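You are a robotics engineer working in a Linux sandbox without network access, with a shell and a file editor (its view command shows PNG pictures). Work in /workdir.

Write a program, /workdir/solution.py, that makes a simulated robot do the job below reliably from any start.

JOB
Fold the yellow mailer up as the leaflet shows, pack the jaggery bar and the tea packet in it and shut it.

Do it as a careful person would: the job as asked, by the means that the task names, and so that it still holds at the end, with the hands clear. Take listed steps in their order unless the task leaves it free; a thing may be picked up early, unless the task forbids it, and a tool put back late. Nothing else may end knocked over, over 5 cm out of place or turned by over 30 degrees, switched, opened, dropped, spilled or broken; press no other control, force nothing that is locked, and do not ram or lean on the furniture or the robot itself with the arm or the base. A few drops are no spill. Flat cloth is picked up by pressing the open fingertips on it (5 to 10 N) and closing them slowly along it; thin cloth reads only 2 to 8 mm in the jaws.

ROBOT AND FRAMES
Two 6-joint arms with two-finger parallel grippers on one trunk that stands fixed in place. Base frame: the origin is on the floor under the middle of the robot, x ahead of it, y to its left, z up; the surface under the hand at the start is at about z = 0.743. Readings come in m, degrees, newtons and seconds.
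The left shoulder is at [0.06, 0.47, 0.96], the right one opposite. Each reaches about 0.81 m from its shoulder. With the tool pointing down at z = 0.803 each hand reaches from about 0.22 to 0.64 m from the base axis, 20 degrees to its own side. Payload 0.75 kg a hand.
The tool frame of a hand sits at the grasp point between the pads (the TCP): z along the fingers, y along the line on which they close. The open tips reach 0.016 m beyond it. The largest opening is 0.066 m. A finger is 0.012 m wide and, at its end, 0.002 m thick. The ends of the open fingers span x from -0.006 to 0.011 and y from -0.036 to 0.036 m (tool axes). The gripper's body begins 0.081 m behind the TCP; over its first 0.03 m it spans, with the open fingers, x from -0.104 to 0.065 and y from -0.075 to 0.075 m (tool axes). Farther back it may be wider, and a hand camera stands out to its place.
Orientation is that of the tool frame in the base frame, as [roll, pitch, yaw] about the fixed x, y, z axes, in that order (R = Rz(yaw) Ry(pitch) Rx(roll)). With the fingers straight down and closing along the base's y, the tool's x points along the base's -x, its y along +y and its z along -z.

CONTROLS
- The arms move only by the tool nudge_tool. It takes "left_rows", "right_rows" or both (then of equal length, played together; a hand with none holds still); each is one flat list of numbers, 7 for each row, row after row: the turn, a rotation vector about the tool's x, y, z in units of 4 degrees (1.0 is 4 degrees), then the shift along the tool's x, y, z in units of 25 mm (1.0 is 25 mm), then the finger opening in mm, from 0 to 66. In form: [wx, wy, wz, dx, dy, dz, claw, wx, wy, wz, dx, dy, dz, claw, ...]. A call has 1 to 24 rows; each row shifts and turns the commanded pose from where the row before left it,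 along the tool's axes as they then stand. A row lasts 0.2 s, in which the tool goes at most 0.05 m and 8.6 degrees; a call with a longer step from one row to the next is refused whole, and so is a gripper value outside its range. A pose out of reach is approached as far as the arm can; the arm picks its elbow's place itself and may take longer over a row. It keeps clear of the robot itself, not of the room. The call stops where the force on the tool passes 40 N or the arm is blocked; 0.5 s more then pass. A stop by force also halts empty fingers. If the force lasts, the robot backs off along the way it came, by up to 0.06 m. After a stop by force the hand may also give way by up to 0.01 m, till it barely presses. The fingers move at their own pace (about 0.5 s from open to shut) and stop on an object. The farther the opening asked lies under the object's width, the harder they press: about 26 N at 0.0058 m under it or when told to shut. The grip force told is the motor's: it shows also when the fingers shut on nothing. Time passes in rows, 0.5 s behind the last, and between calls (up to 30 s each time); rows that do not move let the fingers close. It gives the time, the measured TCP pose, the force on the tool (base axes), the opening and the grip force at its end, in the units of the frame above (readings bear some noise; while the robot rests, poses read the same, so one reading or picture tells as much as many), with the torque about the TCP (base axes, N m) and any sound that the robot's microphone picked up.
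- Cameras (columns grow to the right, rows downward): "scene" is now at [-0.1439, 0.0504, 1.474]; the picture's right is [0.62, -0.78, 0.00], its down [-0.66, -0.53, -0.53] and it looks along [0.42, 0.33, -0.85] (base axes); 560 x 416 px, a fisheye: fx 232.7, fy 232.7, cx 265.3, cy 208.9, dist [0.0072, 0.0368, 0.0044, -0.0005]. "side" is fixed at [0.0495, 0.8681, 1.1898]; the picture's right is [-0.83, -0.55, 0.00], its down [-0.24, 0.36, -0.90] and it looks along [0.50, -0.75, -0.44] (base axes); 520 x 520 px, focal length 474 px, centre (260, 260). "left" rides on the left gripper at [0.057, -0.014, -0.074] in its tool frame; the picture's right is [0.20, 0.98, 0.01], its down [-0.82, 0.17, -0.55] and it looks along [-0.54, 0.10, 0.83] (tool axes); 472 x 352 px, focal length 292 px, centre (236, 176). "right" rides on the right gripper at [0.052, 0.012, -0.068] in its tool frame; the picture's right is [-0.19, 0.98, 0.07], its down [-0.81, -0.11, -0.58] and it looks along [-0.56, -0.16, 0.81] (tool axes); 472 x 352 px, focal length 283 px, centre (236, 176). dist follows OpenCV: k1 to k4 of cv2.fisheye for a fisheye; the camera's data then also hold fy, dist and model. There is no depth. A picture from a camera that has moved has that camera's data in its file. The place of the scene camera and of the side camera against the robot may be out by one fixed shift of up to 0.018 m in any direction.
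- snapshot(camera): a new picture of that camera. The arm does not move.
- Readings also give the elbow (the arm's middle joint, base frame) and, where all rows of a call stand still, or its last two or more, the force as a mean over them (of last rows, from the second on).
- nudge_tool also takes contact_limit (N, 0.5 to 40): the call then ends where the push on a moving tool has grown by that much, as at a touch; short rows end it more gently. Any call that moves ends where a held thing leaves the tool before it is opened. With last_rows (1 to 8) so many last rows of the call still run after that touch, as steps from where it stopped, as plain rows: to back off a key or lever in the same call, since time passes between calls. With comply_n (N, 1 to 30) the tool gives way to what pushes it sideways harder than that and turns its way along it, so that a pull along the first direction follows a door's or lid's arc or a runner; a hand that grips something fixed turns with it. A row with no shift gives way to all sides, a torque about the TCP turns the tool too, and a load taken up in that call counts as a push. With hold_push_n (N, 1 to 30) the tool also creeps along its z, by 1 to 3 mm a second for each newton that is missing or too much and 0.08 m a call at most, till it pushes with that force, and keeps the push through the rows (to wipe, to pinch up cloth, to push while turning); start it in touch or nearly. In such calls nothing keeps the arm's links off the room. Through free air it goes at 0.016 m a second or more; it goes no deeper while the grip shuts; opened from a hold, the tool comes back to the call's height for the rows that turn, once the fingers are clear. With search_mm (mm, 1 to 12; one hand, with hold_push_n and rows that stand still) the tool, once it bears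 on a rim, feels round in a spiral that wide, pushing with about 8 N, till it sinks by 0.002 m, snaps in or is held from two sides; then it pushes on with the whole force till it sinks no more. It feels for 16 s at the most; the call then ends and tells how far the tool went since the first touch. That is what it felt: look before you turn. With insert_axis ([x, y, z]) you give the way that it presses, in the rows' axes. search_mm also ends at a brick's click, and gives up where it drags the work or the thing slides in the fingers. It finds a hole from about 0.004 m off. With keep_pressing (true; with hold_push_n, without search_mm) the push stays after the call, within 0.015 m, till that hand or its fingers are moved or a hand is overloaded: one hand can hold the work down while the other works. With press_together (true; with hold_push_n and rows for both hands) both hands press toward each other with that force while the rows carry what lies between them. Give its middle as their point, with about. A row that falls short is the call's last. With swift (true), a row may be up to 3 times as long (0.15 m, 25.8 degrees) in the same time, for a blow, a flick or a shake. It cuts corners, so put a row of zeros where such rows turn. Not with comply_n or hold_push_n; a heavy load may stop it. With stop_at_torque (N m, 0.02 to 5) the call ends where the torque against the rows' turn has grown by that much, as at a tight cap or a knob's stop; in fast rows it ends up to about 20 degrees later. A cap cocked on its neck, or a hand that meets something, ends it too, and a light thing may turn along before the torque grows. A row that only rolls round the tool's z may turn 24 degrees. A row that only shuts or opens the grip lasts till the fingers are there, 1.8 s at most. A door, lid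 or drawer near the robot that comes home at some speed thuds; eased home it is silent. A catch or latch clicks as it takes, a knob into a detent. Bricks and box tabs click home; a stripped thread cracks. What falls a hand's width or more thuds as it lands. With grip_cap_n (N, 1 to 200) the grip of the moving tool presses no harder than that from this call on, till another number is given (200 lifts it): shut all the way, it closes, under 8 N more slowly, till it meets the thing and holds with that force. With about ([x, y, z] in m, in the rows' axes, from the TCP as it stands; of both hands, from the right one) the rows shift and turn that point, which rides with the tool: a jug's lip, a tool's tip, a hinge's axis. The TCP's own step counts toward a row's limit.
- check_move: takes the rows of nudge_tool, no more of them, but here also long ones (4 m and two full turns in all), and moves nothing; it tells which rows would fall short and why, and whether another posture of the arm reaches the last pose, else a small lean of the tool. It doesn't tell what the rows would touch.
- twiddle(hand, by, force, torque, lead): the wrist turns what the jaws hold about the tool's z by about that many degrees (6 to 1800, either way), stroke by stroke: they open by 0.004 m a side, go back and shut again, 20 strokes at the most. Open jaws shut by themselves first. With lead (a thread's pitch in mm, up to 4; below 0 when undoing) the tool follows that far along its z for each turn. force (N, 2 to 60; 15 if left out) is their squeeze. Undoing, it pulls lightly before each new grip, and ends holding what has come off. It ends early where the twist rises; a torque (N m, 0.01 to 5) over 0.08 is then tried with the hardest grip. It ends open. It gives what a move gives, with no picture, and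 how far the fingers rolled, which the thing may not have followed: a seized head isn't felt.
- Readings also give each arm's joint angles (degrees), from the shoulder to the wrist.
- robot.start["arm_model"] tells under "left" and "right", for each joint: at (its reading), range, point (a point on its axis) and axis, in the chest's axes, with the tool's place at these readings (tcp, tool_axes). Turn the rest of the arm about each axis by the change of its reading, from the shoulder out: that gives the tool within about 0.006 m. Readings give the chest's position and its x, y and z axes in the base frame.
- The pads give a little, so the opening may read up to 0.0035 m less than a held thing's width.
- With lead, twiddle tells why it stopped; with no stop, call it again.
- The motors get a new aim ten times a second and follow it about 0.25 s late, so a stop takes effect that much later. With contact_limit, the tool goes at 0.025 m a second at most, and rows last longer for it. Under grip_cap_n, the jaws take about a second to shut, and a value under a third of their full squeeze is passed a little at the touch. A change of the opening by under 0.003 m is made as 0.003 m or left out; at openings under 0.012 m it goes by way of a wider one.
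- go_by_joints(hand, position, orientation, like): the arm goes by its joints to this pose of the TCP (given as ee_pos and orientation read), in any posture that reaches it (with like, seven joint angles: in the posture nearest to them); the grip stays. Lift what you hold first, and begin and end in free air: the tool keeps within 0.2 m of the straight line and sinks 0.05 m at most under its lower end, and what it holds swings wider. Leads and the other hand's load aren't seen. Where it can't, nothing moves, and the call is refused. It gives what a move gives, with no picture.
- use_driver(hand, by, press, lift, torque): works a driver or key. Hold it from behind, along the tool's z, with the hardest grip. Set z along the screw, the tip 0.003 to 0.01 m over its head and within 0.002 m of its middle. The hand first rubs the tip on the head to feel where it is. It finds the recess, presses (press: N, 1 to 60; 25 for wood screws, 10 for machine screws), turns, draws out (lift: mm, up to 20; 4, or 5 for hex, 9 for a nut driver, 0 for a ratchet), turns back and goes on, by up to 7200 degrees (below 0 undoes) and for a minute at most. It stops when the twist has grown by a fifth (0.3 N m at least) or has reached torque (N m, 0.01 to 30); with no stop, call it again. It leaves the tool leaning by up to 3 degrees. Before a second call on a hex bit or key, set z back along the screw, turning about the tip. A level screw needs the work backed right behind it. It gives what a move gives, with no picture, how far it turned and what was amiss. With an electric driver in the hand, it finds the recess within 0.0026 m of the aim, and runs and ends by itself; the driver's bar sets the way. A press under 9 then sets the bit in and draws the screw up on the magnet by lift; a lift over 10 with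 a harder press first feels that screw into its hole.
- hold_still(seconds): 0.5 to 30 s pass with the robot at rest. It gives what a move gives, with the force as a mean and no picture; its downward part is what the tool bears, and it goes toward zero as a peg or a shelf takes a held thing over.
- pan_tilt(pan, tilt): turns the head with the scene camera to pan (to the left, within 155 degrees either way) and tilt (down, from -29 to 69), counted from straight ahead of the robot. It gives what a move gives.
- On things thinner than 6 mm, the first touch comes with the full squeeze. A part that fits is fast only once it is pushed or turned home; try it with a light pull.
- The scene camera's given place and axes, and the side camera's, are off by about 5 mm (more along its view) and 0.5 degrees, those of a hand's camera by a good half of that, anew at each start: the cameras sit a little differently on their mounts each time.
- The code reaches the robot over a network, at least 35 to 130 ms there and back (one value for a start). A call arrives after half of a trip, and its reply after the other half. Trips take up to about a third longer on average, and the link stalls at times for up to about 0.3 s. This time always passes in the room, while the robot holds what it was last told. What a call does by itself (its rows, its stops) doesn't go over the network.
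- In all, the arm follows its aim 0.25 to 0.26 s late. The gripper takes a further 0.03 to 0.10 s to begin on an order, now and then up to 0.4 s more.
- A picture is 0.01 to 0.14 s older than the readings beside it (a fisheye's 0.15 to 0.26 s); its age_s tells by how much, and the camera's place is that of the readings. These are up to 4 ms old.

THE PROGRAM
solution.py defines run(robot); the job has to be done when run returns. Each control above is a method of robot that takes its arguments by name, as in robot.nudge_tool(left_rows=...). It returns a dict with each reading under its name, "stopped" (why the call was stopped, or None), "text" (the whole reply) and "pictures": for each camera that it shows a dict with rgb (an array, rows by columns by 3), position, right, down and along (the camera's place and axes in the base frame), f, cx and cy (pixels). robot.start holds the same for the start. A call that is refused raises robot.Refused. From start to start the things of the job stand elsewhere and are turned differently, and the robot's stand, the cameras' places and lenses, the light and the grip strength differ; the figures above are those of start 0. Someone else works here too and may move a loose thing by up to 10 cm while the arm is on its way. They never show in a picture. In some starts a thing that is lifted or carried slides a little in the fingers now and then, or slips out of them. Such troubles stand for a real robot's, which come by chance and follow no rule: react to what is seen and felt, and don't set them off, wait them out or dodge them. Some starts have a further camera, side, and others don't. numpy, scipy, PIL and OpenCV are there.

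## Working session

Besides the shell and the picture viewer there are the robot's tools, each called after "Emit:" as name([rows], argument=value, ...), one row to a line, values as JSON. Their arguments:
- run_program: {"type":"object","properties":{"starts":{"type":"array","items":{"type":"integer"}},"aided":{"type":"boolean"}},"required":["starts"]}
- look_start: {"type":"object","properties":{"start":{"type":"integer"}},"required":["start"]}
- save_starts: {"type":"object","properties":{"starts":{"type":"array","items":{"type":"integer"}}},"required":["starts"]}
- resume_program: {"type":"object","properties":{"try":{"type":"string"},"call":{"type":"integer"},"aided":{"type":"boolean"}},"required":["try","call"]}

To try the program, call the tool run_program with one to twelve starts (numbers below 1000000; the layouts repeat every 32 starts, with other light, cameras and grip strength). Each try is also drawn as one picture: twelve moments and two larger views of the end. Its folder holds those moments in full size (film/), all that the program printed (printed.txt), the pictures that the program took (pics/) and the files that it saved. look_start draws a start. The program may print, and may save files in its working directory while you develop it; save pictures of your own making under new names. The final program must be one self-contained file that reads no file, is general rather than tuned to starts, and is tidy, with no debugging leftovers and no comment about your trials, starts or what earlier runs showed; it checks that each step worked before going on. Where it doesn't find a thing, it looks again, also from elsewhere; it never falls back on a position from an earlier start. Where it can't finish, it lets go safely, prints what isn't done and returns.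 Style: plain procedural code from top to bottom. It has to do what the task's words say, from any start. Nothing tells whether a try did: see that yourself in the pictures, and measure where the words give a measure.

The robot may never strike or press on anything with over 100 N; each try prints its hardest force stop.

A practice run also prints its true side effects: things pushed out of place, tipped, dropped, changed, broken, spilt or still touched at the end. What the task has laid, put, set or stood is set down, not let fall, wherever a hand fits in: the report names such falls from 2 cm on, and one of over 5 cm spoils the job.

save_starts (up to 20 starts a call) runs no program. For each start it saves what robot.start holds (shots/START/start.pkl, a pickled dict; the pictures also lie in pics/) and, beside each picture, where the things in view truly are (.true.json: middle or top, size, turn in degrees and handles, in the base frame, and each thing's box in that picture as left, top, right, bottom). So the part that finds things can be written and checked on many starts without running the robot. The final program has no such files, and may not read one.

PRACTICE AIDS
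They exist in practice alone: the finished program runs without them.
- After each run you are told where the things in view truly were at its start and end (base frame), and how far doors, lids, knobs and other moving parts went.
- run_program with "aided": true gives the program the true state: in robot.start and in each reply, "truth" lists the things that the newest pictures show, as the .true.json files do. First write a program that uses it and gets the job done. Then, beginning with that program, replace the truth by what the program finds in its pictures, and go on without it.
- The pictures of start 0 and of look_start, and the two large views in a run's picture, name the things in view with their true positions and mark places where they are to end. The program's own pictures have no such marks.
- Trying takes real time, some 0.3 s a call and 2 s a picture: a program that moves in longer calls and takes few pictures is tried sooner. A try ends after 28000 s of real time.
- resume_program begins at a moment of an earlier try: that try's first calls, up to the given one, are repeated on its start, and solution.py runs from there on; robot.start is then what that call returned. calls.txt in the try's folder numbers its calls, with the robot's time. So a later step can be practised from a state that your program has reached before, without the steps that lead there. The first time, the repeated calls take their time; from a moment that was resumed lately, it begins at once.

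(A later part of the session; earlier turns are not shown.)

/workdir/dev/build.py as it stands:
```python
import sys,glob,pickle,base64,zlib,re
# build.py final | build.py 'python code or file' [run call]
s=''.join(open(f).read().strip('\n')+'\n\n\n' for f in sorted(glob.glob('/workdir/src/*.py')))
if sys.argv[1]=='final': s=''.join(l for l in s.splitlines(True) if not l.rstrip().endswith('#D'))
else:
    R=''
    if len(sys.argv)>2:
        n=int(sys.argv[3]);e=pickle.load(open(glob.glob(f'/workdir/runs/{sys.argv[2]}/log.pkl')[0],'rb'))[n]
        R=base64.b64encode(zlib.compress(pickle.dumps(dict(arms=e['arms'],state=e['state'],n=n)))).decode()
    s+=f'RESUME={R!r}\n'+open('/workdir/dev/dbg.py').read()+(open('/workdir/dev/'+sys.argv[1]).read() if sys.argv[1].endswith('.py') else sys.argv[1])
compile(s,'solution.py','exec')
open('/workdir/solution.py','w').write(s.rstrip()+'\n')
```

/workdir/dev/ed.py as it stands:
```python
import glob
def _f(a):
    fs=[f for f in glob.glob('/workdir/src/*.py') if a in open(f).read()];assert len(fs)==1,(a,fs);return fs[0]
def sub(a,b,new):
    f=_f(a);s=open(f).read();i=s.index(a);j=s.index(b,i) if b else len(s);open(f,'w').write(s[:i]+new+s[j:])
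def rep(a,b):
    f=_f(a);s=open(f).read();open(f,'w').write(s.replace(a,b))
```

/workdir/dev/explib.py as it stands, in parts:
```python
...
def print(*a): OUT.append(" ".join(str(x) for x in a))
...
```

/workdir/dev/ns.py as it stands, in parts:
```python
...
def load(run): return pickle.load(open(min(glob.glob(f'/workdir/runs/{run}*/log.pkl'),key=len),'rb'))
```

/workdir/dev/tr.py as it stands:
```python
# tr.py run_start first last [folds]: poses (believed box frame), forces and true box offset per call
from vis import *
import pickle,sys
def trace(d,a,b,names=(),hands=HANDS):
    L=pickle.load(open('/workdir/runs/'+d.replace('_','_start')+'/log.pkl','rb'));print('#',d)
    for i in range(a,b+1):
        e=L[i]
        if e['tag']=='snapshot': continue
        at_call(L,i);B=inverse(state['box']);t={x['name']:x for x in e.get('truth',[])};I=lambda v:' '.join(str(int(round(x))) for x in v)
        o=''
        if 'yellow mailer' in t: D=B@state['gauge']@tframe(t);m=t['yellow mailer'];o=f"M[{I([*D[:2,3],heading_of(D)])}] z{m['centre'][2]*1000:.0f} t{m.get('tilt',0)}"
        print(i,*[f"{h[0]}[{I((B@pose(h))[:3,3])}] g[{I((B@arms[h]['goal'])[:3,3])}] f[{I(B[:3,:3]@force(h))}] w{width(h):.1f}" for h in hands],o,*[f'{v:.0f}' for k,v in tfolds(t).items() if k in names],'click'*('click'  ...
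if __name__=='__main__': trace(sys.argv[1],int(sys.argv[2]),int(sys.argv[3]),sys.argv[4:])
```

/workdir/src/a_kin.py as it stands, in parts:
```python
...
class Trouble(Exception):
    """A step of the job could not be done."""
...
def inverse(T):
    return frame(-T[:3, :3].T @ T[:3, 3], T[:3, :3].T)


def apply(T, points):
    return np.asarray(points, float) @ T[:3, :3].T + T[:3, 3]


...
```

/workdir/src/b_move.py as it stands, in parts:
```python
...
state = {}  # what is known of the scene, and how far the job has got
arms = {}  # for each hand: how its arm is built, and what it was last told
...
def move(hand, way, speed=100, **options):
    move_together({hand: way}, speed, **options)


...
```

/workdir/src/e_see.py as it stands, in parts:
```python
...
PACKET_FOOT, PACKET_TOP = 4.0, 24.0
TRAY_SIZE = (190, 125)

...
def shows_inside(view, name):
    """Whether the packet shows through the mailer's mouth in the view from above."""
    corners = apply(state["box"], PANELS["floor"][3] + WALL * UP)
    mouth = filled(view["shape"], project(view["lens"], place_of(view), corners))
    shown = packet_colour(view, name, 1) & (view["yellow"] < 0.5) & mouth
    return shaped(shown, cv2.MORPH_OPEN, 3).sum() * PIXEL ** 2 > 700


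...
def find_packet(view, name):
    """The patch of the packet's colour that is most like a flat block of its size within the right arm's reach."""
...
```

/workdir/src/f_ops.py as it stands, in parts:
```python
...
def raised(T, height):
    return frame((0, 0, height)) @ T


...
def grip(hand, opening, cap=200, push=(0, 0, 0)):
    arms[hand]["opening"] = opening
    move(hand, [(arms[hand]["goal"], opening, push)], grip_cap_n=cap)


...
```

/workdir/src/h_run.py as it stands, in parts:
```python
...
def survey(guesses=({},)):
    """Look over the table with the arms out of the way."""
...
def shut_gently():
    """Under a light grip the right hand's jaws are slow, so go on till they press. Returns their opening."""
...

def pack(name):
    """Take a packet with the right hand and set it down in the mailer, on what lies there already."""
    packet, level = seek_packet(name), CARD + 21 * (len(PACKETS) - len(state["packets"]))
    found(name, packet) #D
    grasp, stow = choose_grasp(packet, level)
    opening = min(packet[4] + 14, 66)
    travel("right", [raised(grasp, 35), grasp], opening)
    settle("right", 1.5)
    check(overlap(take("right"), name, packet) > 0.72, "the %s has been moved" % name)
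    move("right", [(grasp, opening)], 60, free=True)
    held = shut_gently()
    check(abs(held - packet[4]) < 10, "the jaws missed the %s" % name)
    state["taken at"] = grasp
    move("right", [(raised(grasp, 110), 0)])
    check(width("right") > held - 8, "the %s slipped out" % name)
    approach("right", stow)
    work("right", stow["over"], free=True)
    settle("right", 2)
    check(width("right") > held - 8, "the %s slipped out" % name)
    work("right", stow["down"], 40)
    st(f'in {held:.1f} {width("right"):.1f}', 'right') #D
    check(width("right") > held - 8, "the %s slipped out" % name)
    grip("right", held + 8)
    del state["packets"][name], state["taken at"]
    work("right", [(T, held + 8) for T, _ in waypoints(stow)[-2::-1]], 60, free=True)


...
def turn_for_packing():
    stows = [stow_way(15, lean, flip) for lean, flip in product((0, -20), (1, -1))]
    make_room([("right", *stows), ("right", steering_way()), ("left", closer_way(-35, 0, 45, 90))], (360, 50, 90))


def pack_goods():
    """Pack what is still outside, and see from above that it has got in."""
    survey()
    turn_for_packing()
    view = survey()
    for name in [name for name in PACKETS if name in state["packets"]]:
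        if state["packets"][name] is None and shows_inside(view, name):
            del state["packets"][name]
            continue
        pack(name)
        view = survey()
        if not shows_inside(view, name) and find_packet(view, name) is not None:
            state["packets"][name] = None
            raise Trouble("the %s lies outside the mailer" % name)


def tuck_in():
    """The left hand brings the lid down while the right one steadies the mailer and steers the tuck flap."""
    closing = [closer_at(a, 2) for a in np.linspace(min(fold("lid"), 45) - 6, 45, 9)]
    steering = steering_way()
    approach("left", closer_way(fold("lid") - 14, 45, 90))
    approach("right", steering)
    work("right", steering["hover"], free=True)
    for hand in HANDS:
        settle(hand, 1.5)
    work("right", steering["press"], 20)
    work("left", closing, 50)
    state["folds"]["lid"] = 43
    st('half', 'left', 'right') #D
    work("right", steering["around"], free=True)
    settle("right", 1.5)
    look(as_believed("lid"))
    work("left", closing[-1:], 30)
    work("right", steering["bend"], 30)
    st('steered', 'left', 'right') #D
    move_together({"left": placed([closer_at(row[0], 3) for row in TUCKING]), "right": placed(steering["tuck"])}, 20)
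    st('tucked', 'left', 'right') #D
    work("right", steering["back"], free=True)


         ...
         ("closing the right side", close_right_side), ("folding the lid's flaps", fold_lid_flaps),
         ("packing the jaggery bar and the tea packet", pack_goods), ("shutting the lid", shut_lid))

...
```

View /tmp/m.png

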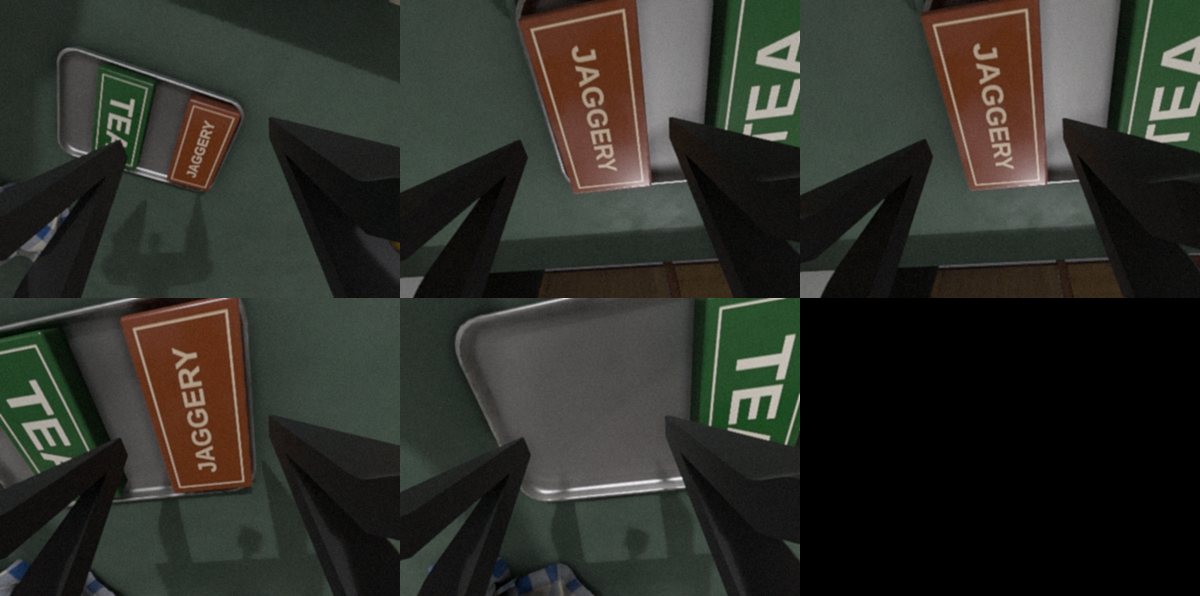

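```bash
cd /workdir/dev; python3 - <<'E'
from ed import *
rep('''def pack(name):
''','''def take_packet(grasp, across):
    """The packet may lie against the tray's rim. So the jaws first close in on it above the rim,
    and then go down close along its sides. Returns their opening."""
    wide = arms["right"]["opening"]
    ends = [apply(grasp, [(-2, y, 0), (8, y, 0)])[:, 2].min() for y in (-across / 2, across / 2)]
    move("right", [(raised(grasp, TRAY_RIM + 4.5 - max(ends)), wide)], 60, free=True)
    found = shut_gently()
    opening = min(found + 4, 66) if found > across - 8 else wide
    grip("right", opening)
    move("right", [(grasp, opening)], 30)
    return shut_gently()


def pack(name):
''')
rep('''    move("right", [(grasp, opening)], 60, free=True)
    held = shut_gently()
''','''    held = take_packet(grasp, packet[4])
''')
rep('    found = shut_gently()\n    opening = min(found + 4, 66) if found > across - 8 else wide','    felt = shut_gently()\n    opening = min(felt + 4, 66) if felt > across - 8 else wide')
rep('TRAY_SIZE = (190, 125)','TRAY_SIZE, TRAY_RIM = (190, 125), 13.0')
sub('def pack_goods():','def tuck_in():','''def pack_goods(name):
    """Pack the packet if it is still outside, and see from above that it has got in."""
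    survey()
    turn_for_packing()
    view = survey()
    if name in state["packets"] and not (state["packets"][name] is None and shows_inside(view, name)):
        pack(name)
        view = survey()
        if not shows_inside(view, name) and find_packet(view, name) is not None:
            state["packets"][name] = None
            raise Trouble("the %s lies outside the mailer" % name)
    state["packets"].pop(name, None)


''')
rep('''         ("packing the jaggery bar and the tea packet", pack_goods), ("shutting the lid", shut_lid))''',
'''         ("packing the jaggery bar", lambda: pack_goods("jaggery bar")),
         ("packing the tea packet", lambda: pack_goods("tea packet")), ("shutting the lid", shut_lid))''')
E
sed -n '/^def shut_gently/,/^def tuck_in/p' ../src/h_run.py | grep -c .; grep -n '"step"' ../src/*.py | cut -c1-130; grep -n "^def make_room" -A16 ../src/f_ops.py | cut -d- -f2-; grep -n '!!' -B4 ../runs/075_start26383/out.txt | cut -c1-220; grep '!!' -B3 ../runs/075_start{296586,475975}/out.txt -h | cut -c1-200
```

```text
66
../src/h_run.py:485:    while state["step"] < len(STEPS) and state["failures"] < 6:
../src/h_run.py:488:            if state["step"] and state["failures"]:
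../src/h_run.py:490:            STEPS[state["step"]][1]()
../src/h_run.py:491:            state.update(step=state["step"] + 1, failures=0, clicked=False)
../src/h_run.py:494:            print("Trouble in %s: %s" % (STEPS[state["step"]][0], trouble))
../src/h_run.py:497:    left_undone = [what for what, _ in STEPS[state["step"]:]]
272:def make_room(tasks, near):
    """Move the mailer to a place with room for the tasks: slid while it is flat, later carried by a wall."""
    if fold("front") > 35:
        holds = [hold_way(*spot) for spot in FRONT_HOLDS]
    else:
        holds = [back_hold_way()] if fold("back") > 55 else []
    room = room_for(tasks + [("left", *holds)] if holds else tasks)
    place = find_place(room, near)
    for _ in range(5):
        if is_at(place, 4) or is_at(place, 25) and room(state["box"]) > room(place) - 5:
            return
        if holds:
            carry(place, holds)
            let_go("left", 90, 24 if fold("front") > 35 else 66)
        else:
            slide_to(place)
        look()
60-308 under l[2 -226 4]f[-1 -2 1] M[0 6 0] t2
61-311 rolled w36 l[5 -82 12]f[0 0 3] M[-1 -2 -1] Ro=89 Rt=98 Ri=62 Rfe=90 Rbe=90
62-313 shut w8.4 l[5 -90 12]f[-6 3 -5] M[-3 -1 0] Rt=70 Ri=110
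63-317 heard: click, click
64:!! 317 stopped in row 3 (left hand): the force on the tool passed its limit at 40 N (the readings are from after the close_right_side:1833 close_side:1791 press_tabs_home:1758 squeeze:1730 cut_short:44 Rt=81 Ri=100
174 look 0.8 Lbe=-15
179 toe l[-88 4 4]f[0 0 8]
184 pried w37.6 [1. -0.3 -0.2] l[-70 3 11]f[2 1 16] M[2 -1 0] F=6 B=90
!! 186 the finger slid off the card's edge raise_front_wall:1688 pry:1281
--
175 look 0.8 Lbe=-15
182 toe l[-85 4 5]f[-3 2 7]
187 pried w33.6 [1.7 -0.6 0.9] l[-71 3 11]f[0 2 15] M[4 -1 0] F=5 B=89
!! 189 the finger slid off the card's edge raise_front_wall:1688 pry:1281
```

```bash
cd /workdir/dev && python3 - <<'E'
from tr import *
trace('075_26383',313,319,['right top'],['left'])
trace('075_296586',181,187,['front'],['left'])
trace('075_475975',184,190,['front'],['left'])
trace('075_611224',160,176,['front'],['left'])
# peak readings in the tab press
import collections
F=[]
for p in sorted(glob.glob('/workdir/runs/068*/log.pkl')+glob.glob('/workdir/runs/07[25]*/log.pkl')):
    L=pickle.load(open(p,'rb'))
    for n,e in enumerate(L):
        if e and 'click' in e.get('heard','') and e['state']['step'] in(3,4):
            B=inverse(e['state']['box']);F.append((p.split('start')[1][:-8],e['state']['step'],int((B@e['arms']['left']['goal'])[2,3].round()),[round(x['left_ft_force'][2]) for x in L[n-1:n+3] if 'left_ft_force' in x]))
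print(*[f'{a}/{b} z{c} {d}' for a,b,c,d in F],sep='; ')
E
```

```text
# 075_26383
313 l[2 -91 12] g[3 -88 17] f[-6 3 -5] w8.4 M[-3 -1 0] z735 t0 70 
314 l[4 -89 15] g[3 -88 17] f[-6 3 -4] w14.3 M[-3 -1 -1] z735 t0 69 
315 l[3 -89 20] g[3 -89 23] f[-6 4 -4] w14.3 M[-3 -1 -1] z735 t0 69 
316 l[3 -91 20] g[3 -88 23] f[-2 -2 0] w8.4 M[-3 -1 0] z735 t0 70 
317 l[1 -91 13] g[3 -88 11] f[-2 1 0] w8.6 M[-3 0 0] z735 t0 81 click
318 l[2 -91 13] g[1 -91 13] f[-1 1 -2] w30.8 M[-3 0 0] z735 t0 80 
319 l[-29 -91 97] g[-31 -90 96] f[7 -4 0] w30.8 M[-3 0 0] z735 t0 80 
# 075_296586
181 l[-79 3 1] g[-79 3 1] f[-4 3 10] w65.8 M[3 0 0] z732 t0 0 
182 l[-78 3 1] g[-79 3 1] f[-1 0 19] w65.8 M[3 0 0] z732 t0 0 
183 l[-78 3 1] g[-79 3 1] f[0 0 20] w65.1 M[3 0 0] z732 t0 0 
184 l[-68 2 11] g[-76 3 16] f[2 1 16] w37.6 M[2 -1 0] z732 t0 6 
185 l[-74 4 10] g[-76 3 16] f[-4 2 1] w13.3 M[-5 0 0] z732 t0 6 
186 l[-67 2 93] g[-68 3 94] f[0 0 -3] w0.0 M[-5 0 0] z732 t0 6 
187 l[-67 3 94] g[-68 3 94] f[5 -4 0] w21.9 M[-5 0 0] z732 t0 6 
# 075_475975
184 l[-77 3 2] g[-78 2 2] f[-1 1 5] w65.5 M[5 -1 0] z741 t0 -0 
185 l[-77 3 2] g[-78 2 2] f[-1 0 18] w66.1 M[5 -1 0] z741 t0 0 
186 l[-78 3 2] g[-78 2 2] f[-3 2 21] w63.3 M[5 -1 0] z741 t0 0 
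187 l[-66 2 11] g[-75 2 17] f[0 2 15] w33.6 M[4 -1 0] z741 t0 5 
188 l[-75 5 9] g[-75 2 17] f[-4 3 0] w2.8 M[-1 0 0] z741 t0 5 
189 l[-66 3 93] g[-67 2 96] f[-1 0 -2] w0.0 M[-1 0 0] z741 t0 5 
190 l[-66 2 96] g[-67 2 96] f[7 -4 -2] w22.1 M[-1 0 0] z741 t0 5 
# 075_611224
160 l[-47 316 172] g[-48 314 170] f[5 1 -1] w66.0 M[-1 -1 0] z733 t0 0 
162 l[57 159 82] g[59 159 84] f[-4 0 3] w66.0 M[-1 -1 0] z733 t0 0 
164 l[60 158 84] g[59 159 84] f[-1 -1 -4] w66.0 M[-1 -1 0] z733 t0 0 
165 l[59 71 48] g[59 71 48] f[-3 1 3] w66.0 M[-1 -1 0] z733 t0 0 
166 l[59 71 48] g[59 71 48] f[5 0 0] w1.9 M[0 -3 0] z733 t0 0 
167 l[57 71 48] g[57 71 48] f[4 -1 0] w1.9 M[-1 -3 0] z734 t0 0 
168 l[146 92 48] g[147 92 48] f[-5 0 2] w1.9 M[89 18 0] z734 t0 0 
169 l[57 71 48] g[57 71 48] f[-4 0 2] w65.8 M[-1 -2 0] z733 t0 0 
170 l[56 154 90] g[57 154 92] f[-1 0 -3] w65.8 M[-1 -2 0] z733 t0 0 
172 l[-51 150 77] g[-51 150 77] f[5 0 -2] w65.8 M[-1 -1 0] z733 t0 0 
173 l[-85 5 39] g[-86 3 39] f[-3 3 1] w65.8 M[-1 -2 0] z733 t0 0 
175 l[-84 2 11] g[-86 3 9] f[0 2 2] w65.8 M[0 -1 0] z733 t0 0 
176 l[-87 4 8] g[-86 3 9] f[1 -1 1] w65.8 M[0 -1 0] z733 t0 0 
178/3 z11 [0, 34, 21, 0]; 178/4 z11 [0, 26, 27, 0]; 180/3 z11 [0, 30, 19, 0]; 180/4 z11 [0, 21, 26, -3]; 186/3 z11 [0, 17, 18, 0]; 186/4 z11 [0, 21, 24, 0]; 189/3 z11 [0, 28, 28, 1]; 189/4 z11 [0, 21, 23, -6]; 190/3 z11 [0, 17, 28, 0]; 190/4 z11 [0, 27, 34, -5]; 192/3 z11 [2, 17, 21, 0]; 192/4 z11 [0, 20, 23, 0]; 197/3 z11 [0, 30, 23, -3]; 197/4 z11 [1, 20, 24, -4]; 200/3 z11 [0, 18, 20, 0]; 200/4 z11 [0, 23, 28, -3]; 201/3 z11 [0, 15, 28, 0]; 201/4 z11 [1, 21, 25, -2]; 202/3 z11 [4, 16, 28, 0]; 202/4 z11 [0, 23, 26, 1]; 216/3 z11 [0, 21, 22, 0]; 216/4 z11 [0, 23, 29, -4]; 220/3 z11 [0, 14, 25, 0]; 220/4 z11 [-1, 24, 26, -3]; 10/3 z11 [0, 19, 22, 0]; 10/4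 z11 [-1, 24, 28, -3]; 24/3 z7 [27, 29, 5, 2]; 24/4 z11 [0, 20, 24, 0]; 254/3 z11 [-1, 21, 21, 0]; 254/4 z11 [0, 21, 25, -1]; 26383/3 z11 [0, 26, 26, 2]; 26383/4 z11 [0, 0, -1, 0]; 296586/3 z11 [0, 18, 28, -4]; 296586/4 z11 [0, 18, 23, 0]; 475975/3 z11 [1, 16, 26, 1]; 475975/4 z11 [0, 21, 23, -1]; 611224/3 z11 [0, 18, 21, 0]; 611224/4 z11 [0, 16, 23, 0]; 820916/3 z11 [0, 22, 21, 0]; 820916/4 z11 [0, 20, 24, -4]
```

```bash
cd /workdir && python3 - <<'E'
import glob,json,numpy as np
o=[]
for s in range(32):
    t={}
    for f in glob.glob(f'shots/{s}/pics/*.true.json')+glob.glob(f'shots/{s}/*.true.json'):
        d=json.load(open(f));d=d if isinstance(d,list) else next(v for v in d.values() if isinstance(v,list))
        t.update({x['name']:x for x in d})
    if 'parcel tray' not in t: continue
    Z=lambda x:complex(*x.get('centre',x.get('middle'))[:2])*1000;E=lambda x:np.exp(1j*np.radians(x.get('yaw',x.get('turn'))));T=t['parcel tray'];g=[]
    for n in('jaggery bar','tea packet'):
        if n in t:
            q=np.array([(Z(t[n])+k*500j*t[n]['size'][1]*E(t[n])-Z(T))/E(T) for k in(1,-1)]);g.append(round(min((T['size'][0]*500-abs(q.real)).min(),(T['size'][1]*500-abs(q.imag)).min())))
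    o.append((min(g),s,g))
print(sorted(o)[:14])
E
python3 dev/build.py 'MAXFAIL=6'; python3 -c "
import random;random.seed(76);print([random.randrange(100,31000)*32+l for l in (20,30,7,5,28,25,2,17)])"
```

```text
[(6, 20, [6, 42]), (8, 30, [8, 42]), (9, 16, [25, 9]), (15, 2, [15, 26]), (16, 4, [38, 16]), (16, 12, [38, 16]), (20, 6, [38, 20]), (21, 14, [21, 44]), (21, 27, [28, 21]), (22, 17, [36, 22]), (25, 13, [25, 37]), (26, 1, [29, 26]), (26, 7, [53, 26]), (26, 8, [28, 26])]
[391764, 488990, 411751, 212965, 955964, 314617, 58530, 441617]
```

Emit:
run_program(starts=[820916,391764,488990,411760,212965,955964,314596], aided=true)

```text
start 820916: the program ran to its end; ended at 934 s after 497 calls; force stops 0; side effects: none; picture: runs/076_start820916/film.png
truly, at the start (base frame, m): yellow mailer middle [0.344, 0.024, 0.747], turned -95.0 degrees; jaggery bar middle [0.394, -0.294, 0.759], turned 180.0 degrees; yellow mailer inside top [0.348, 0.024, 0.748], turned -95.0 degrees; tea packet middle [0.391, -0.382, 0.759], turned -1.0 degrees; yellow mailer back wall middle [0.435, 0.017, 0.747], turned to -0.0 degrees (shut 90.0, open 0.0); yellow mailer right outer wall middle [0.334, -0.102, 0.747], turned to -0.0 degrees (shut 90.0, open 0.0); yellow mailer front wall middle [0.253, 0.031, 0.747], turned to 0.0 degrees (shut 90.0, open 0.0); yellow mailer right back ear middle [0.425, -0.099, 0.747], turned to 0.0 degrees (shut 90.0, open 0.0); yellow mailer right front ear middle [0.245, -0.085, 0.747], turned to -0.0 degrees (shut 90.0, open 0.0); yellow mailer right wall top middle [0.331, -0.137, 0.747], turned to 0.0 degrees (shut 90.0, open 0.0); yellow mailer left outer wall middle [0.354, 0.15, 0.747], turned to -0.0 degrees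 (shut 90.0, open 0.0); parcel tray middle [0.395, -0.356, 0.752], turned 179.0 degrees; yellow mailer left back ear middle [0.443, 0.133, 0.747], turned to 0.0 degrees (shut 90.0, open 0.0); yellow mailer lid middle [0.525, 0.009, 0.747], turned to -0.0 degrees (shut 90.0, open 0.0); yellow mailer left front ear middle [0.263, 0.147, 0.747], turned to -0.0 degrees (shut 90.0, open 0.0); yellow mailer right inner wall middle [0.328, -0.173, 0.747], turned to 0.0 degrees (shut 90.0, open 0.0)
truly, at the end (base frame, m): yellow mailer middle [0.36, 0.053, 0.747], turned 0.0 degrees; jaggery bar middle [0.361, 0.07, 0.758], turned -180.0 degrees; yellow mailer inside top [0.36, 0.057, 0.748], turned 0.0 degrees; tea packet middle [0.362, 0.069, 0.777], turned 0.0 degrees; parcel tray middle [0.395, -0.356, 0.752], turned 179.0 degrees; napkin middle [0.607, -0.52, 0.768], its own corners [[0.608, -0.502, 0.746], [0.595, -0.62, 0.754], [0.632, -0.637, 0.746], [0.684, -0.404, 0.746]], 30% lying open; yellow mailer back wall middle [0.36, 0.111, 0.78], turned to 91.1 degrees (shut 90.0, open 0.0); yellow mailer left back ear middle [0.27, 0.085, 0.778], turned to 89.5 degrees (shut 90.0, open 0.0); yellow mailer right back ear middle [0.45, 0.084, 0.778], turned to 89.5 degrees (shut 90.0, open 0.0); yellow mailer lid middle [0.36, 0.053, 0.81], turned to 91.2 degrees (shut 90.0, open 0.0); yellow mailer left wall top middle [0.27, 0.053, 0.813], turned to 79.6 degrees (shut 90.0, open 0.0)
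truly, parts that move: yellow mailer back wall turns from 90 (shut) to 0 (open) degrees: -0 at the start, -0 to 152 on the way, 91.1 at the end; yellow mailer right outer wall turns from 90 (shut) to 0 (open) degrees: -0 at the start, -0 to 90.4 on the way, 89.7 at the end; yellow mailer front wall turns from 90 (shut) to 0 (open) degrees: 0 at the start, 0 to 102.7 on the way, 89.3 at the end; yellow mailer right back ear turns from 90 (shut) to 0 (open) degrees: 0 at the start, -44.2 to 172 on the way, 89.5 at the end; yellow mailer right front ear turns from 90 (shut) to 0 (open) degrees: -0 at the start, -0 to 172 on the way, 89.5 at the end; yellow mailer right wall top turns from 90 (shut) to 0 (open) degrees: 0 at the start, -0.5 to 98 on the way, 80.4 at the end; yellow mailer left outer wall turns from 90 (shut) to 0 (open) degrees: -0 at the start, -0.2 to 90.4 on the way, 89.7 at the end; yellow mailer left back ear turns from 90 (shut) to 0 (open) degrees: 0 at the start, -39.6 to 172 on the way, 89.5 at the end
Trouble in raising the front wall: the finger slid off the card's edge
The mailer is folded, packed and shut.

start 391764: the program ran to its end; ended at 923 s after 493 calls; force stops 0; side effects: none; picture: runs/076_start391764/film.png
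truly, at the start (base frame, m): yellow mailer middle [0.344, 0.024, 0.747], turned -95.0 degrees; jaggery bar middle [0.394, -0.294, 0.759], turned 180.0 degrees; yellow mailer inside top [0.348, 0.024, 0.748], turned -95.0 degrees; tea packet middle [0.391, -0.382, 0.759], turned -1.0 degrees; yellow mailer back wall middle [0.435, 0.017, 0.747], turned to -0.0 degrees (shut 90.0, open 0.0); yellow mailer left outer wall middle [0.354, 0.15, 0.747], turned to -0.0 degrees (shut 90.0, open 0.0); yellow mailer front wall middle [0.253, 0.031, 0.747], turned to 0.0 degrees (shut 90.0, open 0.0); yellow mailer left back ear middle [0.443, 0.133, 0.747], turned to 0.0 degrees (shut 90.0, open 0.0); yellow mailer left front ear middle [0.263, 0.147, 0.747], turned to -0.0 degrees (shut 90.0, open 0.0); yellow mailer left wall top middle [0.357, 0.185, 0.747], turned to 0.0 degrees (shut 90.0, open 0.0); parcel tray middle [0.395, -0.356, 0.752], turned 179.0 degrees; yellow mailer right outer wall middle [0.334, -0.102, 0.747], turned to -0.0 degrees (shut 90.0, open 0.0); yellow mailer left inner wall middle [0.36, 0.22, 0.747], turned to 0.0 degrees (shut 90.0, open 0.0); yellow mailer right back ear middle [0.425, -0.099, 0.747], turned to 0.0 degrees (shut 90.0, open 0.0); yellow mailer right front ear middle [0.245, -0.085, 0.747], turned to -0.0 degrees (shut 90.0, open 0.0); yellow mailer lid middle [0.525, 0.009, 0.747], turned to -0.0 degrees (shut 90.0, open 0.0)
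truly, at the end (base frame, m): yellow mailer middle [0.36, 0.051, 0.747], turned -1.0 degrees; jaggery bar middle [0.363, 0.068, 0.758], turned -179.0 degrees; yellow mailer inside top [0.36, 0.055, 0.748], turned -1.0 degrees; tea packet middle [0.364, 0.071, 0.777], turned 0.0 degrees; parcel tray middle [0.395, -0.356, 0.752], turned 179.0 degrees; napkin middle [0.607, -0.52, 0.768], its own corners [[0.608, -0.502, 0.746], [0.595, -0.62, 0.754], [0.632, -0.637, 0.746], [0.684, -0.404, 0.746]], 30% lying open; yellow mailer back wall middle [0.361, 0.109, 0.78], turned to 91.2 degrees (shut 90.0, open 0.0); yellow mailer left back ear middle [0.271, 0.084, 0.778], turned to 89.5 degrees (shut 90.0, open 0.0); yellow mailer right back ear middle [0.451, 0.081, 0.778], turned to 89.5 degrees (shut 90.0, open 0.0); yellow mailer lid middle [0.36, 0.051, 0.81], turned to 91.1 degrees (shut 90.0, open 0.0); yellow mailer left wall top middle [0.27, 0.052, 0.813], turned to 79.4 degrees (shut 90.0, open 0.0)
truly, parts that move: yellow mailer back wall turns from 90 (shut) to 0 (open) degrees: -0 at the start, -0 to 152.7 on the way, 91.2 at the end; yellow mailer left outer wall turns from 90 (shut) to 0 (open) degrees: -0 at the start, -0.2 to 90.4 on the way, 89.7 at the end; yellow mailer front wall turns from 90 (shut) to 0 (open) degrees: 0 at the start, 0 to 101.5 on the way, 89.2 at the end; yellow mailer left back ear turns from 90 (shut) to 0 (open) degrees: 0 at the start, -41.8 to 172 on the way, 89.5 at the end; yellow mailer left front ear turns from 90 (shut) to 0 (open) degrees: -0 at the start, -0 to 172 on the way, 89.5 at the end; yellow mailer left wall top turns from 90 (shut) to 0 (open) degrees: 0 at the start, -0.3 to 96.8 on the way, 79.4 at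 the end; yellow mailer right outer wall turns from 90 (shut) to 0 (open) degrees: -0 at the start, -0 to 90.4 on the way, 89.7 at the end; yellow mailer left inner wall turns from 90 (shut) to 0 (open) degrees: 0 at the start, -0.2 to 111 on the way, 99.8 at the end
Trouble in raising the front wall: the finger slid off the card's edge
The mailer is folded, packed and shut.

start 488990: the program ran to its end; ended at 948 s after 514 calls; force stops 0; side effects: none; picture: runs/076_start488990/film.png
truly, at the start (base frame, m): yellow mailer middle [0.314, 0.167, 0.743], turned -109.0 degrees; jaggery bar middle [0.4, -0.121, 0.756], turned 24.0 degrees; yellow mailer inside top [0.318, 0.166, 0.745], turned -109.0 degrees; tea packet middle [0.431, -0.224, 0.756], turned 4.0 degrees; yellow mailer left outer wall middle [0.355, 0.287, 0.743], turned to -0.0 degrees (shut 90.0, open 0.0); yellow mailer left back ear middle [0.437, 0.248, 0.743], turned to 0.0 degrees (shut 90.0, open 0.0); yellow mailer back wall middle [0.401, 0.138, 0.743], turned to -0.0 degrees (shut 90.0, open 0.0); yellow mailer left wall top middle [0.367, 0.321, 0.743], turned to 0.0 degrees (shut 90.0, open 0.0); yellow mailer left front ear middle [0.267, 0.306, 0.743], turned to -0.0 degrees (shut 90.0, open 0.0); yellow mailer front wall middle [0.228, 0.197, 0.743], turned to 0.0 degrees (shut 90.0, open 0.0); yellow mailer left inner wall middle [0.378, 0.354, 0.743], turned to 0.0 degrees (shut 90.0, open 0.0); yellow mailer right inner wall middle [0.251, -0.019, 0.743], turned to 0.0 degrees (shut 90.0, open 0.0); yellow mailer left lid wing middle [0.521, 0.209, 0.743], turned to 0.0 degrees (shut 90.0, open 0.0); yellow mailer lid middle [0.486, 0.109, 0.743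], turned to -0.0 degrees (shut 90.0, open 0.0); yellow mailer right wall top middle [0.262, 0.014, 0.743], turned to 0.0 degrees (shut 90.0, open 0.0); yellow mailer right outer wall middle [0.274, 0.048, 0.743], turned to -0.0 degrees (shut 90.0, open 0.0)
truly, at the end (base frame, m): yellow mailer middle [0.354, 0.048, 0.743], turned 0.0 degrees; jaggery bar middle [0.353, 0.065, 0.755], turned -179.0 degrees; yellow mailer inside top [0.354, 0.052, 0.745], turned 0.0 degrees; tea packet middle [0.355, 0.065, 0.776], turned -179.0 degrees; napkin middle [0.622, -0.362, 0.765], its own corners [[0.621, -0.343, 0.742], [0.617, -0.462, 0.75], [0.655, -0.476, 0.742], [0.691, -0.241, 0.742]], 30% lying open; parcel tray middle [0.42, -0.189, 0.748], turned 19.0 degrees; yellow mailer back wall middle [0.354, 0.107, 0.776], turned to 91.0 degrees (shut 90.0, open 0.0); yellow mailer left back ear middle [0.264, 0.08, 0.774], turned to 89.5 degrees (shut 90.0, open 0.0); yellow mailer right back ear middle [0.445, 0.081, 0.774], turned to 89.5 degrees (shut 90.0, open 0.0)
truly, parts that move: yellow mailer left outer wall turns from 90 (shut) to 0 (open) degrees: -0 at the start, -0 to 90.4 on the way, 89.7 at the end; yellow mailer left back ear turns from 90 (shut) to 0 (open) degrees: 0 at the start, -40.1 to 172 on the way, 89.5 at the end; yellow mailer back wall turns from 90 (shut) to 0 (open) degrees: -0 at the start, -0 to 152.1 on the way, 91 at the end; yellow mailer left wall top turns from 90 (shut) to 0 (open) degrees: 0 at the start, -0.3 to 96.9 on the way, 79.5 at the end; yellow mailer left front ear turns from 90 (shut) to 0 (open) degrees: -0 at the start, -0 to 172 on the way, 89.5 at the end; yellow mailer front wall turns from 90 (shut) to 0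 (open) degrees: 0 at the start, 0 to 103.2 on the way, 89.4 at the end; yellow mailer left inner wall turns from 90 (shut) to 0 (open) degrees: 0 at the start, -0.3 to 111 on the way, 99.8 at the end; yellow mailer right inner wall turns from 90 (shut) to 0 (open) degrees: 0 at the start, 0 to 110.5 on the way, 97.9 at the end
Trouble in raising the front wall: the finger slid off the card's edge
The mailer is folded, packed and shut.

start 411760: the program ran to its end; ended at 928 s after 502 calls; force stops 0; side effects: none; picture: runs/076_start411760/film.png
truly, at the start (base frame, m): yellow mailer middle [0.286, 0.027, 0.732], turned -62.0 degrees; jaggery bar middle [0.322, -0.387, 0.744], turned -22.0 degrees; yellow mailer inside top [0.29, 0.029, 0.733], turned -62.0 degrees; tea packet middle [0.382, -0.294, 0.745], turned 151.0 degrees; yellow mailer back wall middle [0.368, 0.07, 0.732], turned to -0.0 degrees (shut 90.0, open 0.0); yellow mailer right back ear middle [0.42, -0.034, 0.732], turned to 0.0 degrees (shut 90.0, open 0.0); yellow mailer right outer wall middle [0.345, -0.084, 0.732], turned to -0.0 degrees (shut 90.0, open 0.0); yellow mailer right wall top middle [0.361, -0.116, 0.732], turned to 0.0 degrees (shut 90.0, open 0.0); yellow mailer lid middle [0.447, 0.111, 0.732], turned to -0.0 degrees (shut 90.0, open 0.0); yellow mailer right lid wing middle [0.497, 0.018, 0.732], turned to 0.0 degrees (shut 90.0, open 0.0); yellow mailer front wall middle [0.206, -0.015, 0.732], turned to 0.0 degrees (shut 90.0, open 0.0); yellow mailer right front ear middle [0.26, -0.117, 0.732], turned to -0.0 degrees (shut 90.0, open 0.0); yellow mailer right inner wall middle [0.378, -0.147, 0.732], turned to 0.0 degrees (shut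 90.0, open 0.0); yellow mailer left back ear middle [0.313, 0.172, 0.732], turned to 0.0 degrees (shut 90.0, open 0.0); parcel tray middle [0.35, -0.348, 0.736], turned -24.0 degrees; yellow mailer left outer wall middle [0.228, 0.139, 0.732], turned to -0.0 degrees (shut 90.0, open 0.0)
truly, at the end (base frame, m): yellow mailer middle [0.361, 0.05, 0.732], turned -1.0 degrees; jaggery bar middle [0.366, 0.068, 0.743], turned 0.0 degrees; yellow mailer inside top [0.362, 0.054, 0.733], turned -1.0 degrees; tea packet middle [0.364, 0.068, 0.764], turned -180.0 degrees; parcel tray middle [0.35, -0.348, 0.736], turned -24.0 degrees; napkin middle [0.505, -0.523, 0.753], its own corners [[0.507, -0.504, 0.731], [0.487, -0.622, 0.738], [0.522, -0.64, 0.731], [0.589, -0.412, 0.731]], 30% lying open; yellow mailer back wall middle [0.362, 0.109, 0.764], turned to 91.1 degrees (shut 90.0, open 0.0); yellow mailer left back ear middle [0.272, 0.083, 0.762], turned to 89.5 degrees (shut 90.0, open 0.0); yellow mailer right back ear middle [0.452, 0.081, 0.762], turned to 89.5 degrees (shut 90.0, open 0.0); yellow mailer lid middle [0.361, 0.051, 0.794], turned to 91.2 degrees (shut 90.0, open 0.0); yellow mailer left wall top middle [0.271, 0.051, 0.797], turned to 80.1 degrees (shut 90.0, open 0.0)
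truly, parts that move: yellow mailer back wall turns from 90 (shut) to 0 (open) degrees: -0 at the start, -0.1 to 152.3 on the way, 91.1 at the end; yellow mailer right back ear turns from 90 (shut) to 0 (open) degrees: 0 at the start, -45.3 to 172 on the way, 89.5 at the end; yellow mailer right outer wall turns from 90 (shut) to 0 (open) degrees: -0 at the start, -0 to 90.4 on the way, 89.6 at the end; yellow mailer right wall top turns from 90 (shut) to 0 (open) degrees: 0 at the start, -0.6 to 98 on the way, 80.5 at the end; yellow mailer lid turns from 90 (shut) to 0 (open) degrees: -0 at the start, -43.2 to 91.2 on the way, 91.2 at the end; yellow mailer right lid wing turns from 90 (shut) to 0 (open) degrees: 0 at the start, 0 to 172 on the way, 97.8 at the end; yellow mailer front wall turns from 90 (shut) to 0 (open) degrees: 0 at the start, 0 to 102.9 on the way, 89.3 at the end; yellow mailer right front ear turns from 90 (shut) to 0 (open) degrees: -0 at the start, -0 to 172 on the way, 89.5 at the end
The mailer is folded, packed and shut.

start 212965: the program ran to its end; ended at 931 s after 476 calls; force stops 0; side effects: none; picture: runs/076_start212965/film.png
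truly, at the start (base frame, m): yellow mailer middle [0.358, 0.086, 0.742], turned -58.0 degrees; jaggery bar middle [0.478, -0.24, 0.754], turned -112.0 degrees; yellow mailer inside top [0.361, 0.088, 0.743], turned -58.0 degrees; tea packet middle [0.568, -0.257, 0.755], turned -105.0 degrees; yellow mailer front wall middle [0.28, 0.038, 0.742], turned to 0.0 degrees (shut 90.0, open 0.0); yellow mailer left front ear middle [0.219, 0.137, 0.742], turned to -0.0 degrees (shut 90.0, open 0.0); yellow mailer left outer wall middle [0.291, 0.193, 0.742], turned to -0.0 degrees (shut 90.0, open 0.0); yellow mailer right front ear middle [0.343, -0.06, 0.742], turned to -0.0 degrees (shut 90.0, open 0.0); yellow mailer left wall top middle [0.272, 0.223, 0.742], turned to 0.0 degrees (shut 90.0, open 0.0); yellow mailer back wall middle [0.435, 0.135, 0.742], turned to -0.0 degrees (shut 90.0, open 0.0); yellow mailer left inner wall middle [0.253, 0.253, 0.742], turned to 0.0 degrees (shut 90.0, open 0.0); yellow mailer right inner wall middle [0.462, -0.081, 0.742], turned to 0.0 degrees (shut 90.0, open 0.0); yellow mailer right wall top middle [0.444, -0.051, 0.742], turned to 0.0 degrees (shut 90.0, open 0.0); yellow mailer left back ear middle [0.372, 0.232, 0.742], turned to 0.0 degrees (shut 90.0, open 0.0); yellow mailer right outer wall middle [0.425, -0.021, 0.742], turned to -0.0 degrees (shut 90.0, open 0.0); yellow mailer right back ear middle [0.496, 0.036, 0.742], turned to 0.0 degrees (shut 90.0, open 0.0)
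truly, at the end (base frame, m): yellow mailer middle [0.36, 0.056, 0.742], turned 0.0 degrees; jaggery bar middle [0.359, 0.074, 0.754], turned -1.0 degrees; yellow mailer inside top [0.36, 0.06, 0.743], turned 0.0 degrees; tea packet middle [0.361, 0.076, 0.774], turned -1.0 degrees; parcel tray middle [0.533, -0.242, 0.746], turned 71.0 degrees; napkin middle [0.655, -0.448, 0.763], its own corners [[0.655, -0.429, 0.741], [0.652, -0.548, 0.749], [0.689, -0.562, 0.741], [0.723, -0.326, 0.741]], 30% lying open; yellow mailer back wall middle [0.36, 0.114, 0.775], turned to 91.1 degrees (shut 90.0, open 0.0); yellow mailer left back ear middle [0.27, 0.088, 0.773], turned to 89.5 degrees (shut 90.0, open 0.0); yellow mailer right back ear middle [0.45, 0.087, 0.773], turned to 89.5 degrees (shut 90.0, open 0.0); yellow mailer lid middle [0.36, 0.056, 0.805], turned to 91.2 degrees (shut 90.0, open 0.0); yellow mailer left wall top middle [0.27, 0.056, 0.808], turned to 80.5 degrees (shut 90.0, open 0.0)
truly, parts that move: yellow mailer front wall turns from 90 (shut) to 0 (open) degrees: 0 at the start, 0 to 103 on the way, 89.3 at the end; yellow mailer left front ear turns from 90 (shut) to 0 (open) degrees: -0 at the start, -0 to 172 on the way, 89.5 at the end; yellow mailer left outer wall turns from 90 (shut) to 0 (open) degrees: -0 at the start, -0.3 to 90.4 on the way, 89.6 at the end; yellow mailer right front ear turns from 90 (shut) to 0 (open) degrees: -0 at the start, -0 to 172 on the way, 89.5 at the end; yellow mailer left wall top turns from 90 (shut) to 0 (open) degrees: 0 at the start, 0 to 97.4 on the way, 80.5 at the end; yellow mailer back wall turns from 90 (shut) to 0 (open) degrees: -0 at the start, -0 to 152.3 on the way, 91.1 at the end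; yellow mailer left inner wall turns from 90 (shut) to 0 (open) degrees: 0 at the start, 0 to 110.6 on the way, 98.8 at the end; yellow mailer right inner wall turns from 90 (shut) to 0 (open) degrees: 0 at the start, 0 to 110 on the way, 98.8 at the end
The mailer is folded, packed and shut.

start 955964: the program ran to its end; ended at 955 s after 497 calls; force stops 0; side effects: none; picture: runs/076_start955964/film.png
truly, at the start (base frame, m): yellow mailer middle [0.326, 0.162, 0.749], turned -36.0 degrees; jaggery bar middle [0.563, -0.158, 0.76], turned -140.0 degrees; yellow mailer inside top [0.328, 0.165, 0.75], turned -36.0 degrees; tea packet middle [0.504, -0.089, 0.762], turned 8.0 degrees; yellow mailer back wall middle [0.38, 0.236, 0.749], turned to -0.0 degrees (shut 90.0, open 0.0); yellow mailer lid middle [0.433, 0.308, 0.749], turned to -0.0 degrees (shut 90.0, open 0.0); yellow mailer right back ear middle [0.473, 0.166, 0.749], turned to 0.0 degrees (shut 90.0, open 0.0); yellow mailer left back ear middle [0.285, 0.303, 0.749], turned to 0.0 degrees (shut 90.0, open 0.0); yellow mailer right outer wall middle [0.427, 0.087, 0.749], turned to -0.0 degrees (shut 90.0, open 0.0); yellow mailer left outer wall middle [0.224, 0.237, 0.749], turned to -0.0 degrees (shut 90.0, open 0.0); yellow mailer right lid wing middle [0.519, 0.246, 0.749], turned to 0.0 degrees (shut 90.0, open 0.0); yellow mailer front wall middle [0.272, 0.088, 0.749], turned to 0.0 degrees (shut 90.0, open 0.0); yellow mailer left lid wing middle [0.348, 0.372, 0.749], turned to 0.0 degrees (shut 90.0, open 0.0); yellow mailer right wall top middle [0.456, 0.066, 0.749], turned to 0.0 degrees (shut 90.0, open 0.0); yellow mailer left wall top middle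 [0.195, 0.258, 0.749], turned to 0.0 degrees (shut 90.0, open 0.0); yellow mailer right front ear middle [0.366, 0.021, 0.749], turned to -0.0 degrees (shut 90.0, open 0.0)
truly, at the end (base frame, m): yellow mailer middle [0.364, 0.052, 0.749], turned -1.0 degrees; jaggery bar middle [0.361, 0.069, 0.76], turned -2.0 degrees; yellow mailer inside top [0.364, 0.056, 0.75], turned -1.0 degrees; tea packet middle [0.36, 0.069, 0.78], turned 179.0 degrees; yellow mailer back wall middle [0.365, 0.11, 0.781], turned to 91.2 degrees (shut 90.0, open 0.0); yellow mailer left back ear middle [0.274, 0.085, 0.779], turned to 89.5 degrees (shut 90.0, open 0.0); mailer leaflet middle [0.753, 0.444, 0.88], turned -54.0 degrees; yellow mailer right back ear middle [0.455, 0.082, 0.779], turned to 89.5 degrees (shut 90.0, open 0.0); yellow mailer lid middle [0.364, 0.052, 0.811], turned to 91.1 degrees (shut 90.0, open 0.0); yellow mailer left wall top middle [0.274, 0.053, 0.814], turned to 80.5 degrees (shut 90.0, open 0.0)
truly, parts that move: yellow mailer back wall turns from 90 (shut) to 0 (open) degrees: -0 at the start, -0 to 152.6 on the way, 91.2 at the end; yellow mailer lid turns from 90 (shut) to 0 (open) degrees: -0 at the start, -45.5 to 91.2 on the way, 91.1 at the end; yellow mailer right back ear turns from 90 (shut) to 0 (open) degrees: 0 at the start, -46.4 to 172 on the way, 89.5 at the end; yellow mailer left back ear turns from 90 (shut) to 0 (open) degrees: 0 at the start, -41.6 to 172 on the way, 89.5 at the end; yellow mailer right outer wall turns from 90 (shut) to 0 (open) degrees: -0 at the start, -0 to 90.4 on the way, 89.7 at the end; yellow mailer left outer wall turns from 90 (shut) to 0 (open) degrees: -0 at the start, -0 to 90.4 on the way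, 89.6 at the end; yellow mailer right lid wing turns from 90 (shut) to 0 (open) degrees: 0 at the start, 0 to 172 on the way, 98.8 at the end; yellow mailer front wall turns from 90 (shut) to 0 (open) degrees: 0 at the start, 0 to 103.1 on the way, 89.2 at the end
The mailer is folded, packed and shut.

start 314596: the program ran to its end; ended at 1018 s after 536 calls; force stops 0; side effects: none; picture: runs/076_start314596/film.png
truly, at the start (base frame, m): yellow mailer middle [0.384, 0.119, 0.734], turned -57.0 degrees; jaggery bar middle [0.45, -0.2, 0.746], turned 144.0 degrees; yellow mailer inside top [0.387, 0.122, 0.736], turned -57.0 degrees; tea packet middle [0.344, -0.231, 0.747], turned 115.0 degrees; parcel tray middle [0.405, -0.219, 0.739], turned -77.0 degrees; yellow mailer back wall middle [0.46, 0.17, 0.734], turned to -0.0 degrees (shut 90.0, open 0.0); yellow mailer front wall middle [0.307, 0.069, 0.734], turned to 0.0 degrees (shut 90.0, open 0.0); yellow mailer left outer wall middle [0.314, 0.225, 0.734], turned to -0.0 degrees (shut 90.0, open 0.0); yellow mailer right outer wall middle [0.453, 0.014, 0.734], turned to -0.0 degrees (shut 90.0, open 0.0); yellow mailer left back ear middle [0.395, 0.266, 0.734], turned to 0.0 degrees (shut 90.0, open 0.0); yellow mailer right back ear middle [0.523, 0.072, 0.734], turned to 0.0 degrees (shut 90.0, open 0.0); yellow mailer right front ear middle [0.372, -0.027, 0.734], turned to -0.0 degrees (shut 90.0, open 0.0); yellow mailer left front ear middle [0.244, 0.167, 0.734], turned to -0.0 degrees (shut 90.0, open 0.0); yellow mailer left wall top middle [0.295, 0.255, 0.734], turned to 0.0 degrees (shut 90.0, open 0.0); yellow mailer right wall top middle [0.472, -0.016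, 0.734], turned to 0.0 degrees (shut 90.0, open 0.0); yellow mailer lid middle [0.535, 0.219, 0.734], turned to -0.0 degrees (shut 90.0, open 0.0)
truly, at the end (base frame, m): yellow mailer middle [0.36, 0.061, 0.734], turned -2.0 degrees; jaggery bar middle [0.361, 0.075, 0.745], turned -1.0 degrees; yellow mailer inside top [0.36, 0.065, 0.736], turned -2.0 degrees; tea packet middle [0.37, 0.081, 0.765], turned 178.0 degrees; parcel tray middle [0.404, -0.219, 0.739], turned -76.0 degrees; napkin middle [0.611, -0.356, 0.756], its own corners [[0.61, -0.337, 0.733], [0.607, -0.456, 0.741], [0.644, -0.47, 0.733], [0.679, -0.235, 0.733]], 30% lying open; yellow mailer back wall middle [0.362, 0.12, 0.767], turned to 91.2 degrees (shut 90.0, open 0.0); yellow mailer left back ear middle [0.271, 0.097, 0.765], turned to 89.5 degrees (shut 90.0, open 0.0); yellow mailer left wall top middle [0.27, 0.065, 0.8], turned to 79.8 degrees (shut 90.0, open 0.0); yellow mailer lid middle [0.36, 0.062, 0.797], turned to 91.1 degrees (shut 90.0, open 0.0); yellow mailer right back ear middle [0.451, 0.09, 0.765], turned to 89.5 degrees (shut 90.0, open 0.0); yellow mailer left lid wing middle [0.284, 0.065, 0.773], turned to 103.2 degrees (shut 90.0, open 0.0); yellow mailer left inner wall middle [0.274, 0.065, 0.768], turned to 99.5 degrees (shut 90.0, open 0.0); yellow mailer left outer wall middle [0.267, 0.065, 0.767], turned to 89.7 degrees (shut 90.0, open 0.0)
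truly, parts that move: yellow mailer back wall turns from 90 (shut) to 0 (open) degrees: -0 at the start, -0 to 152.7 on the way, 91.2 at the end; yellow mailer front wall turns from 90 (shut) to 0 (open) degrees: 0 at the start, 0 to 101 on the way, 89.2 at the end; yellow mailer left outer wall turns from 90 (shut) to 0 (open) degrees: -0 at the start, -0 to 90.4 on the way, 89.7 at the end; yellow mailer right outer wall turns from 90 (shut) to 0 (open) degrees: -0 at the start, -0 to 90.4 on the way, 89.7 at the end; yellow mailer left back ear turns from 90 (shut) to 0 (open) degrees: 0 at the start, -41.9 to 172 on the way, 89.5 at the end; yellow mailer right back ear turns from 90 (shut) to 0 (open) degrees: 0 at the start, -47 to 172 on the way, 89.5 at the end; yellow mailer right front ear turns from 90 (shut) to 0 (open) degrees: -0 at the start, -0 to 172 on the way, 89.5 at the end; yellow mailer left front ear turns from 90 (shut) to 0 (open) degrees: -0 at the start, -0 to 172 on the way, 89.5 at the end
Trouble in raising the back wall: the finger slid off the card's edge
Trouble in packing the tea packet: stopped in row 5 (right hand): the held thing left the tool; the commanded pose is now the measured one
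The mailer is folded, packed and shut.
```

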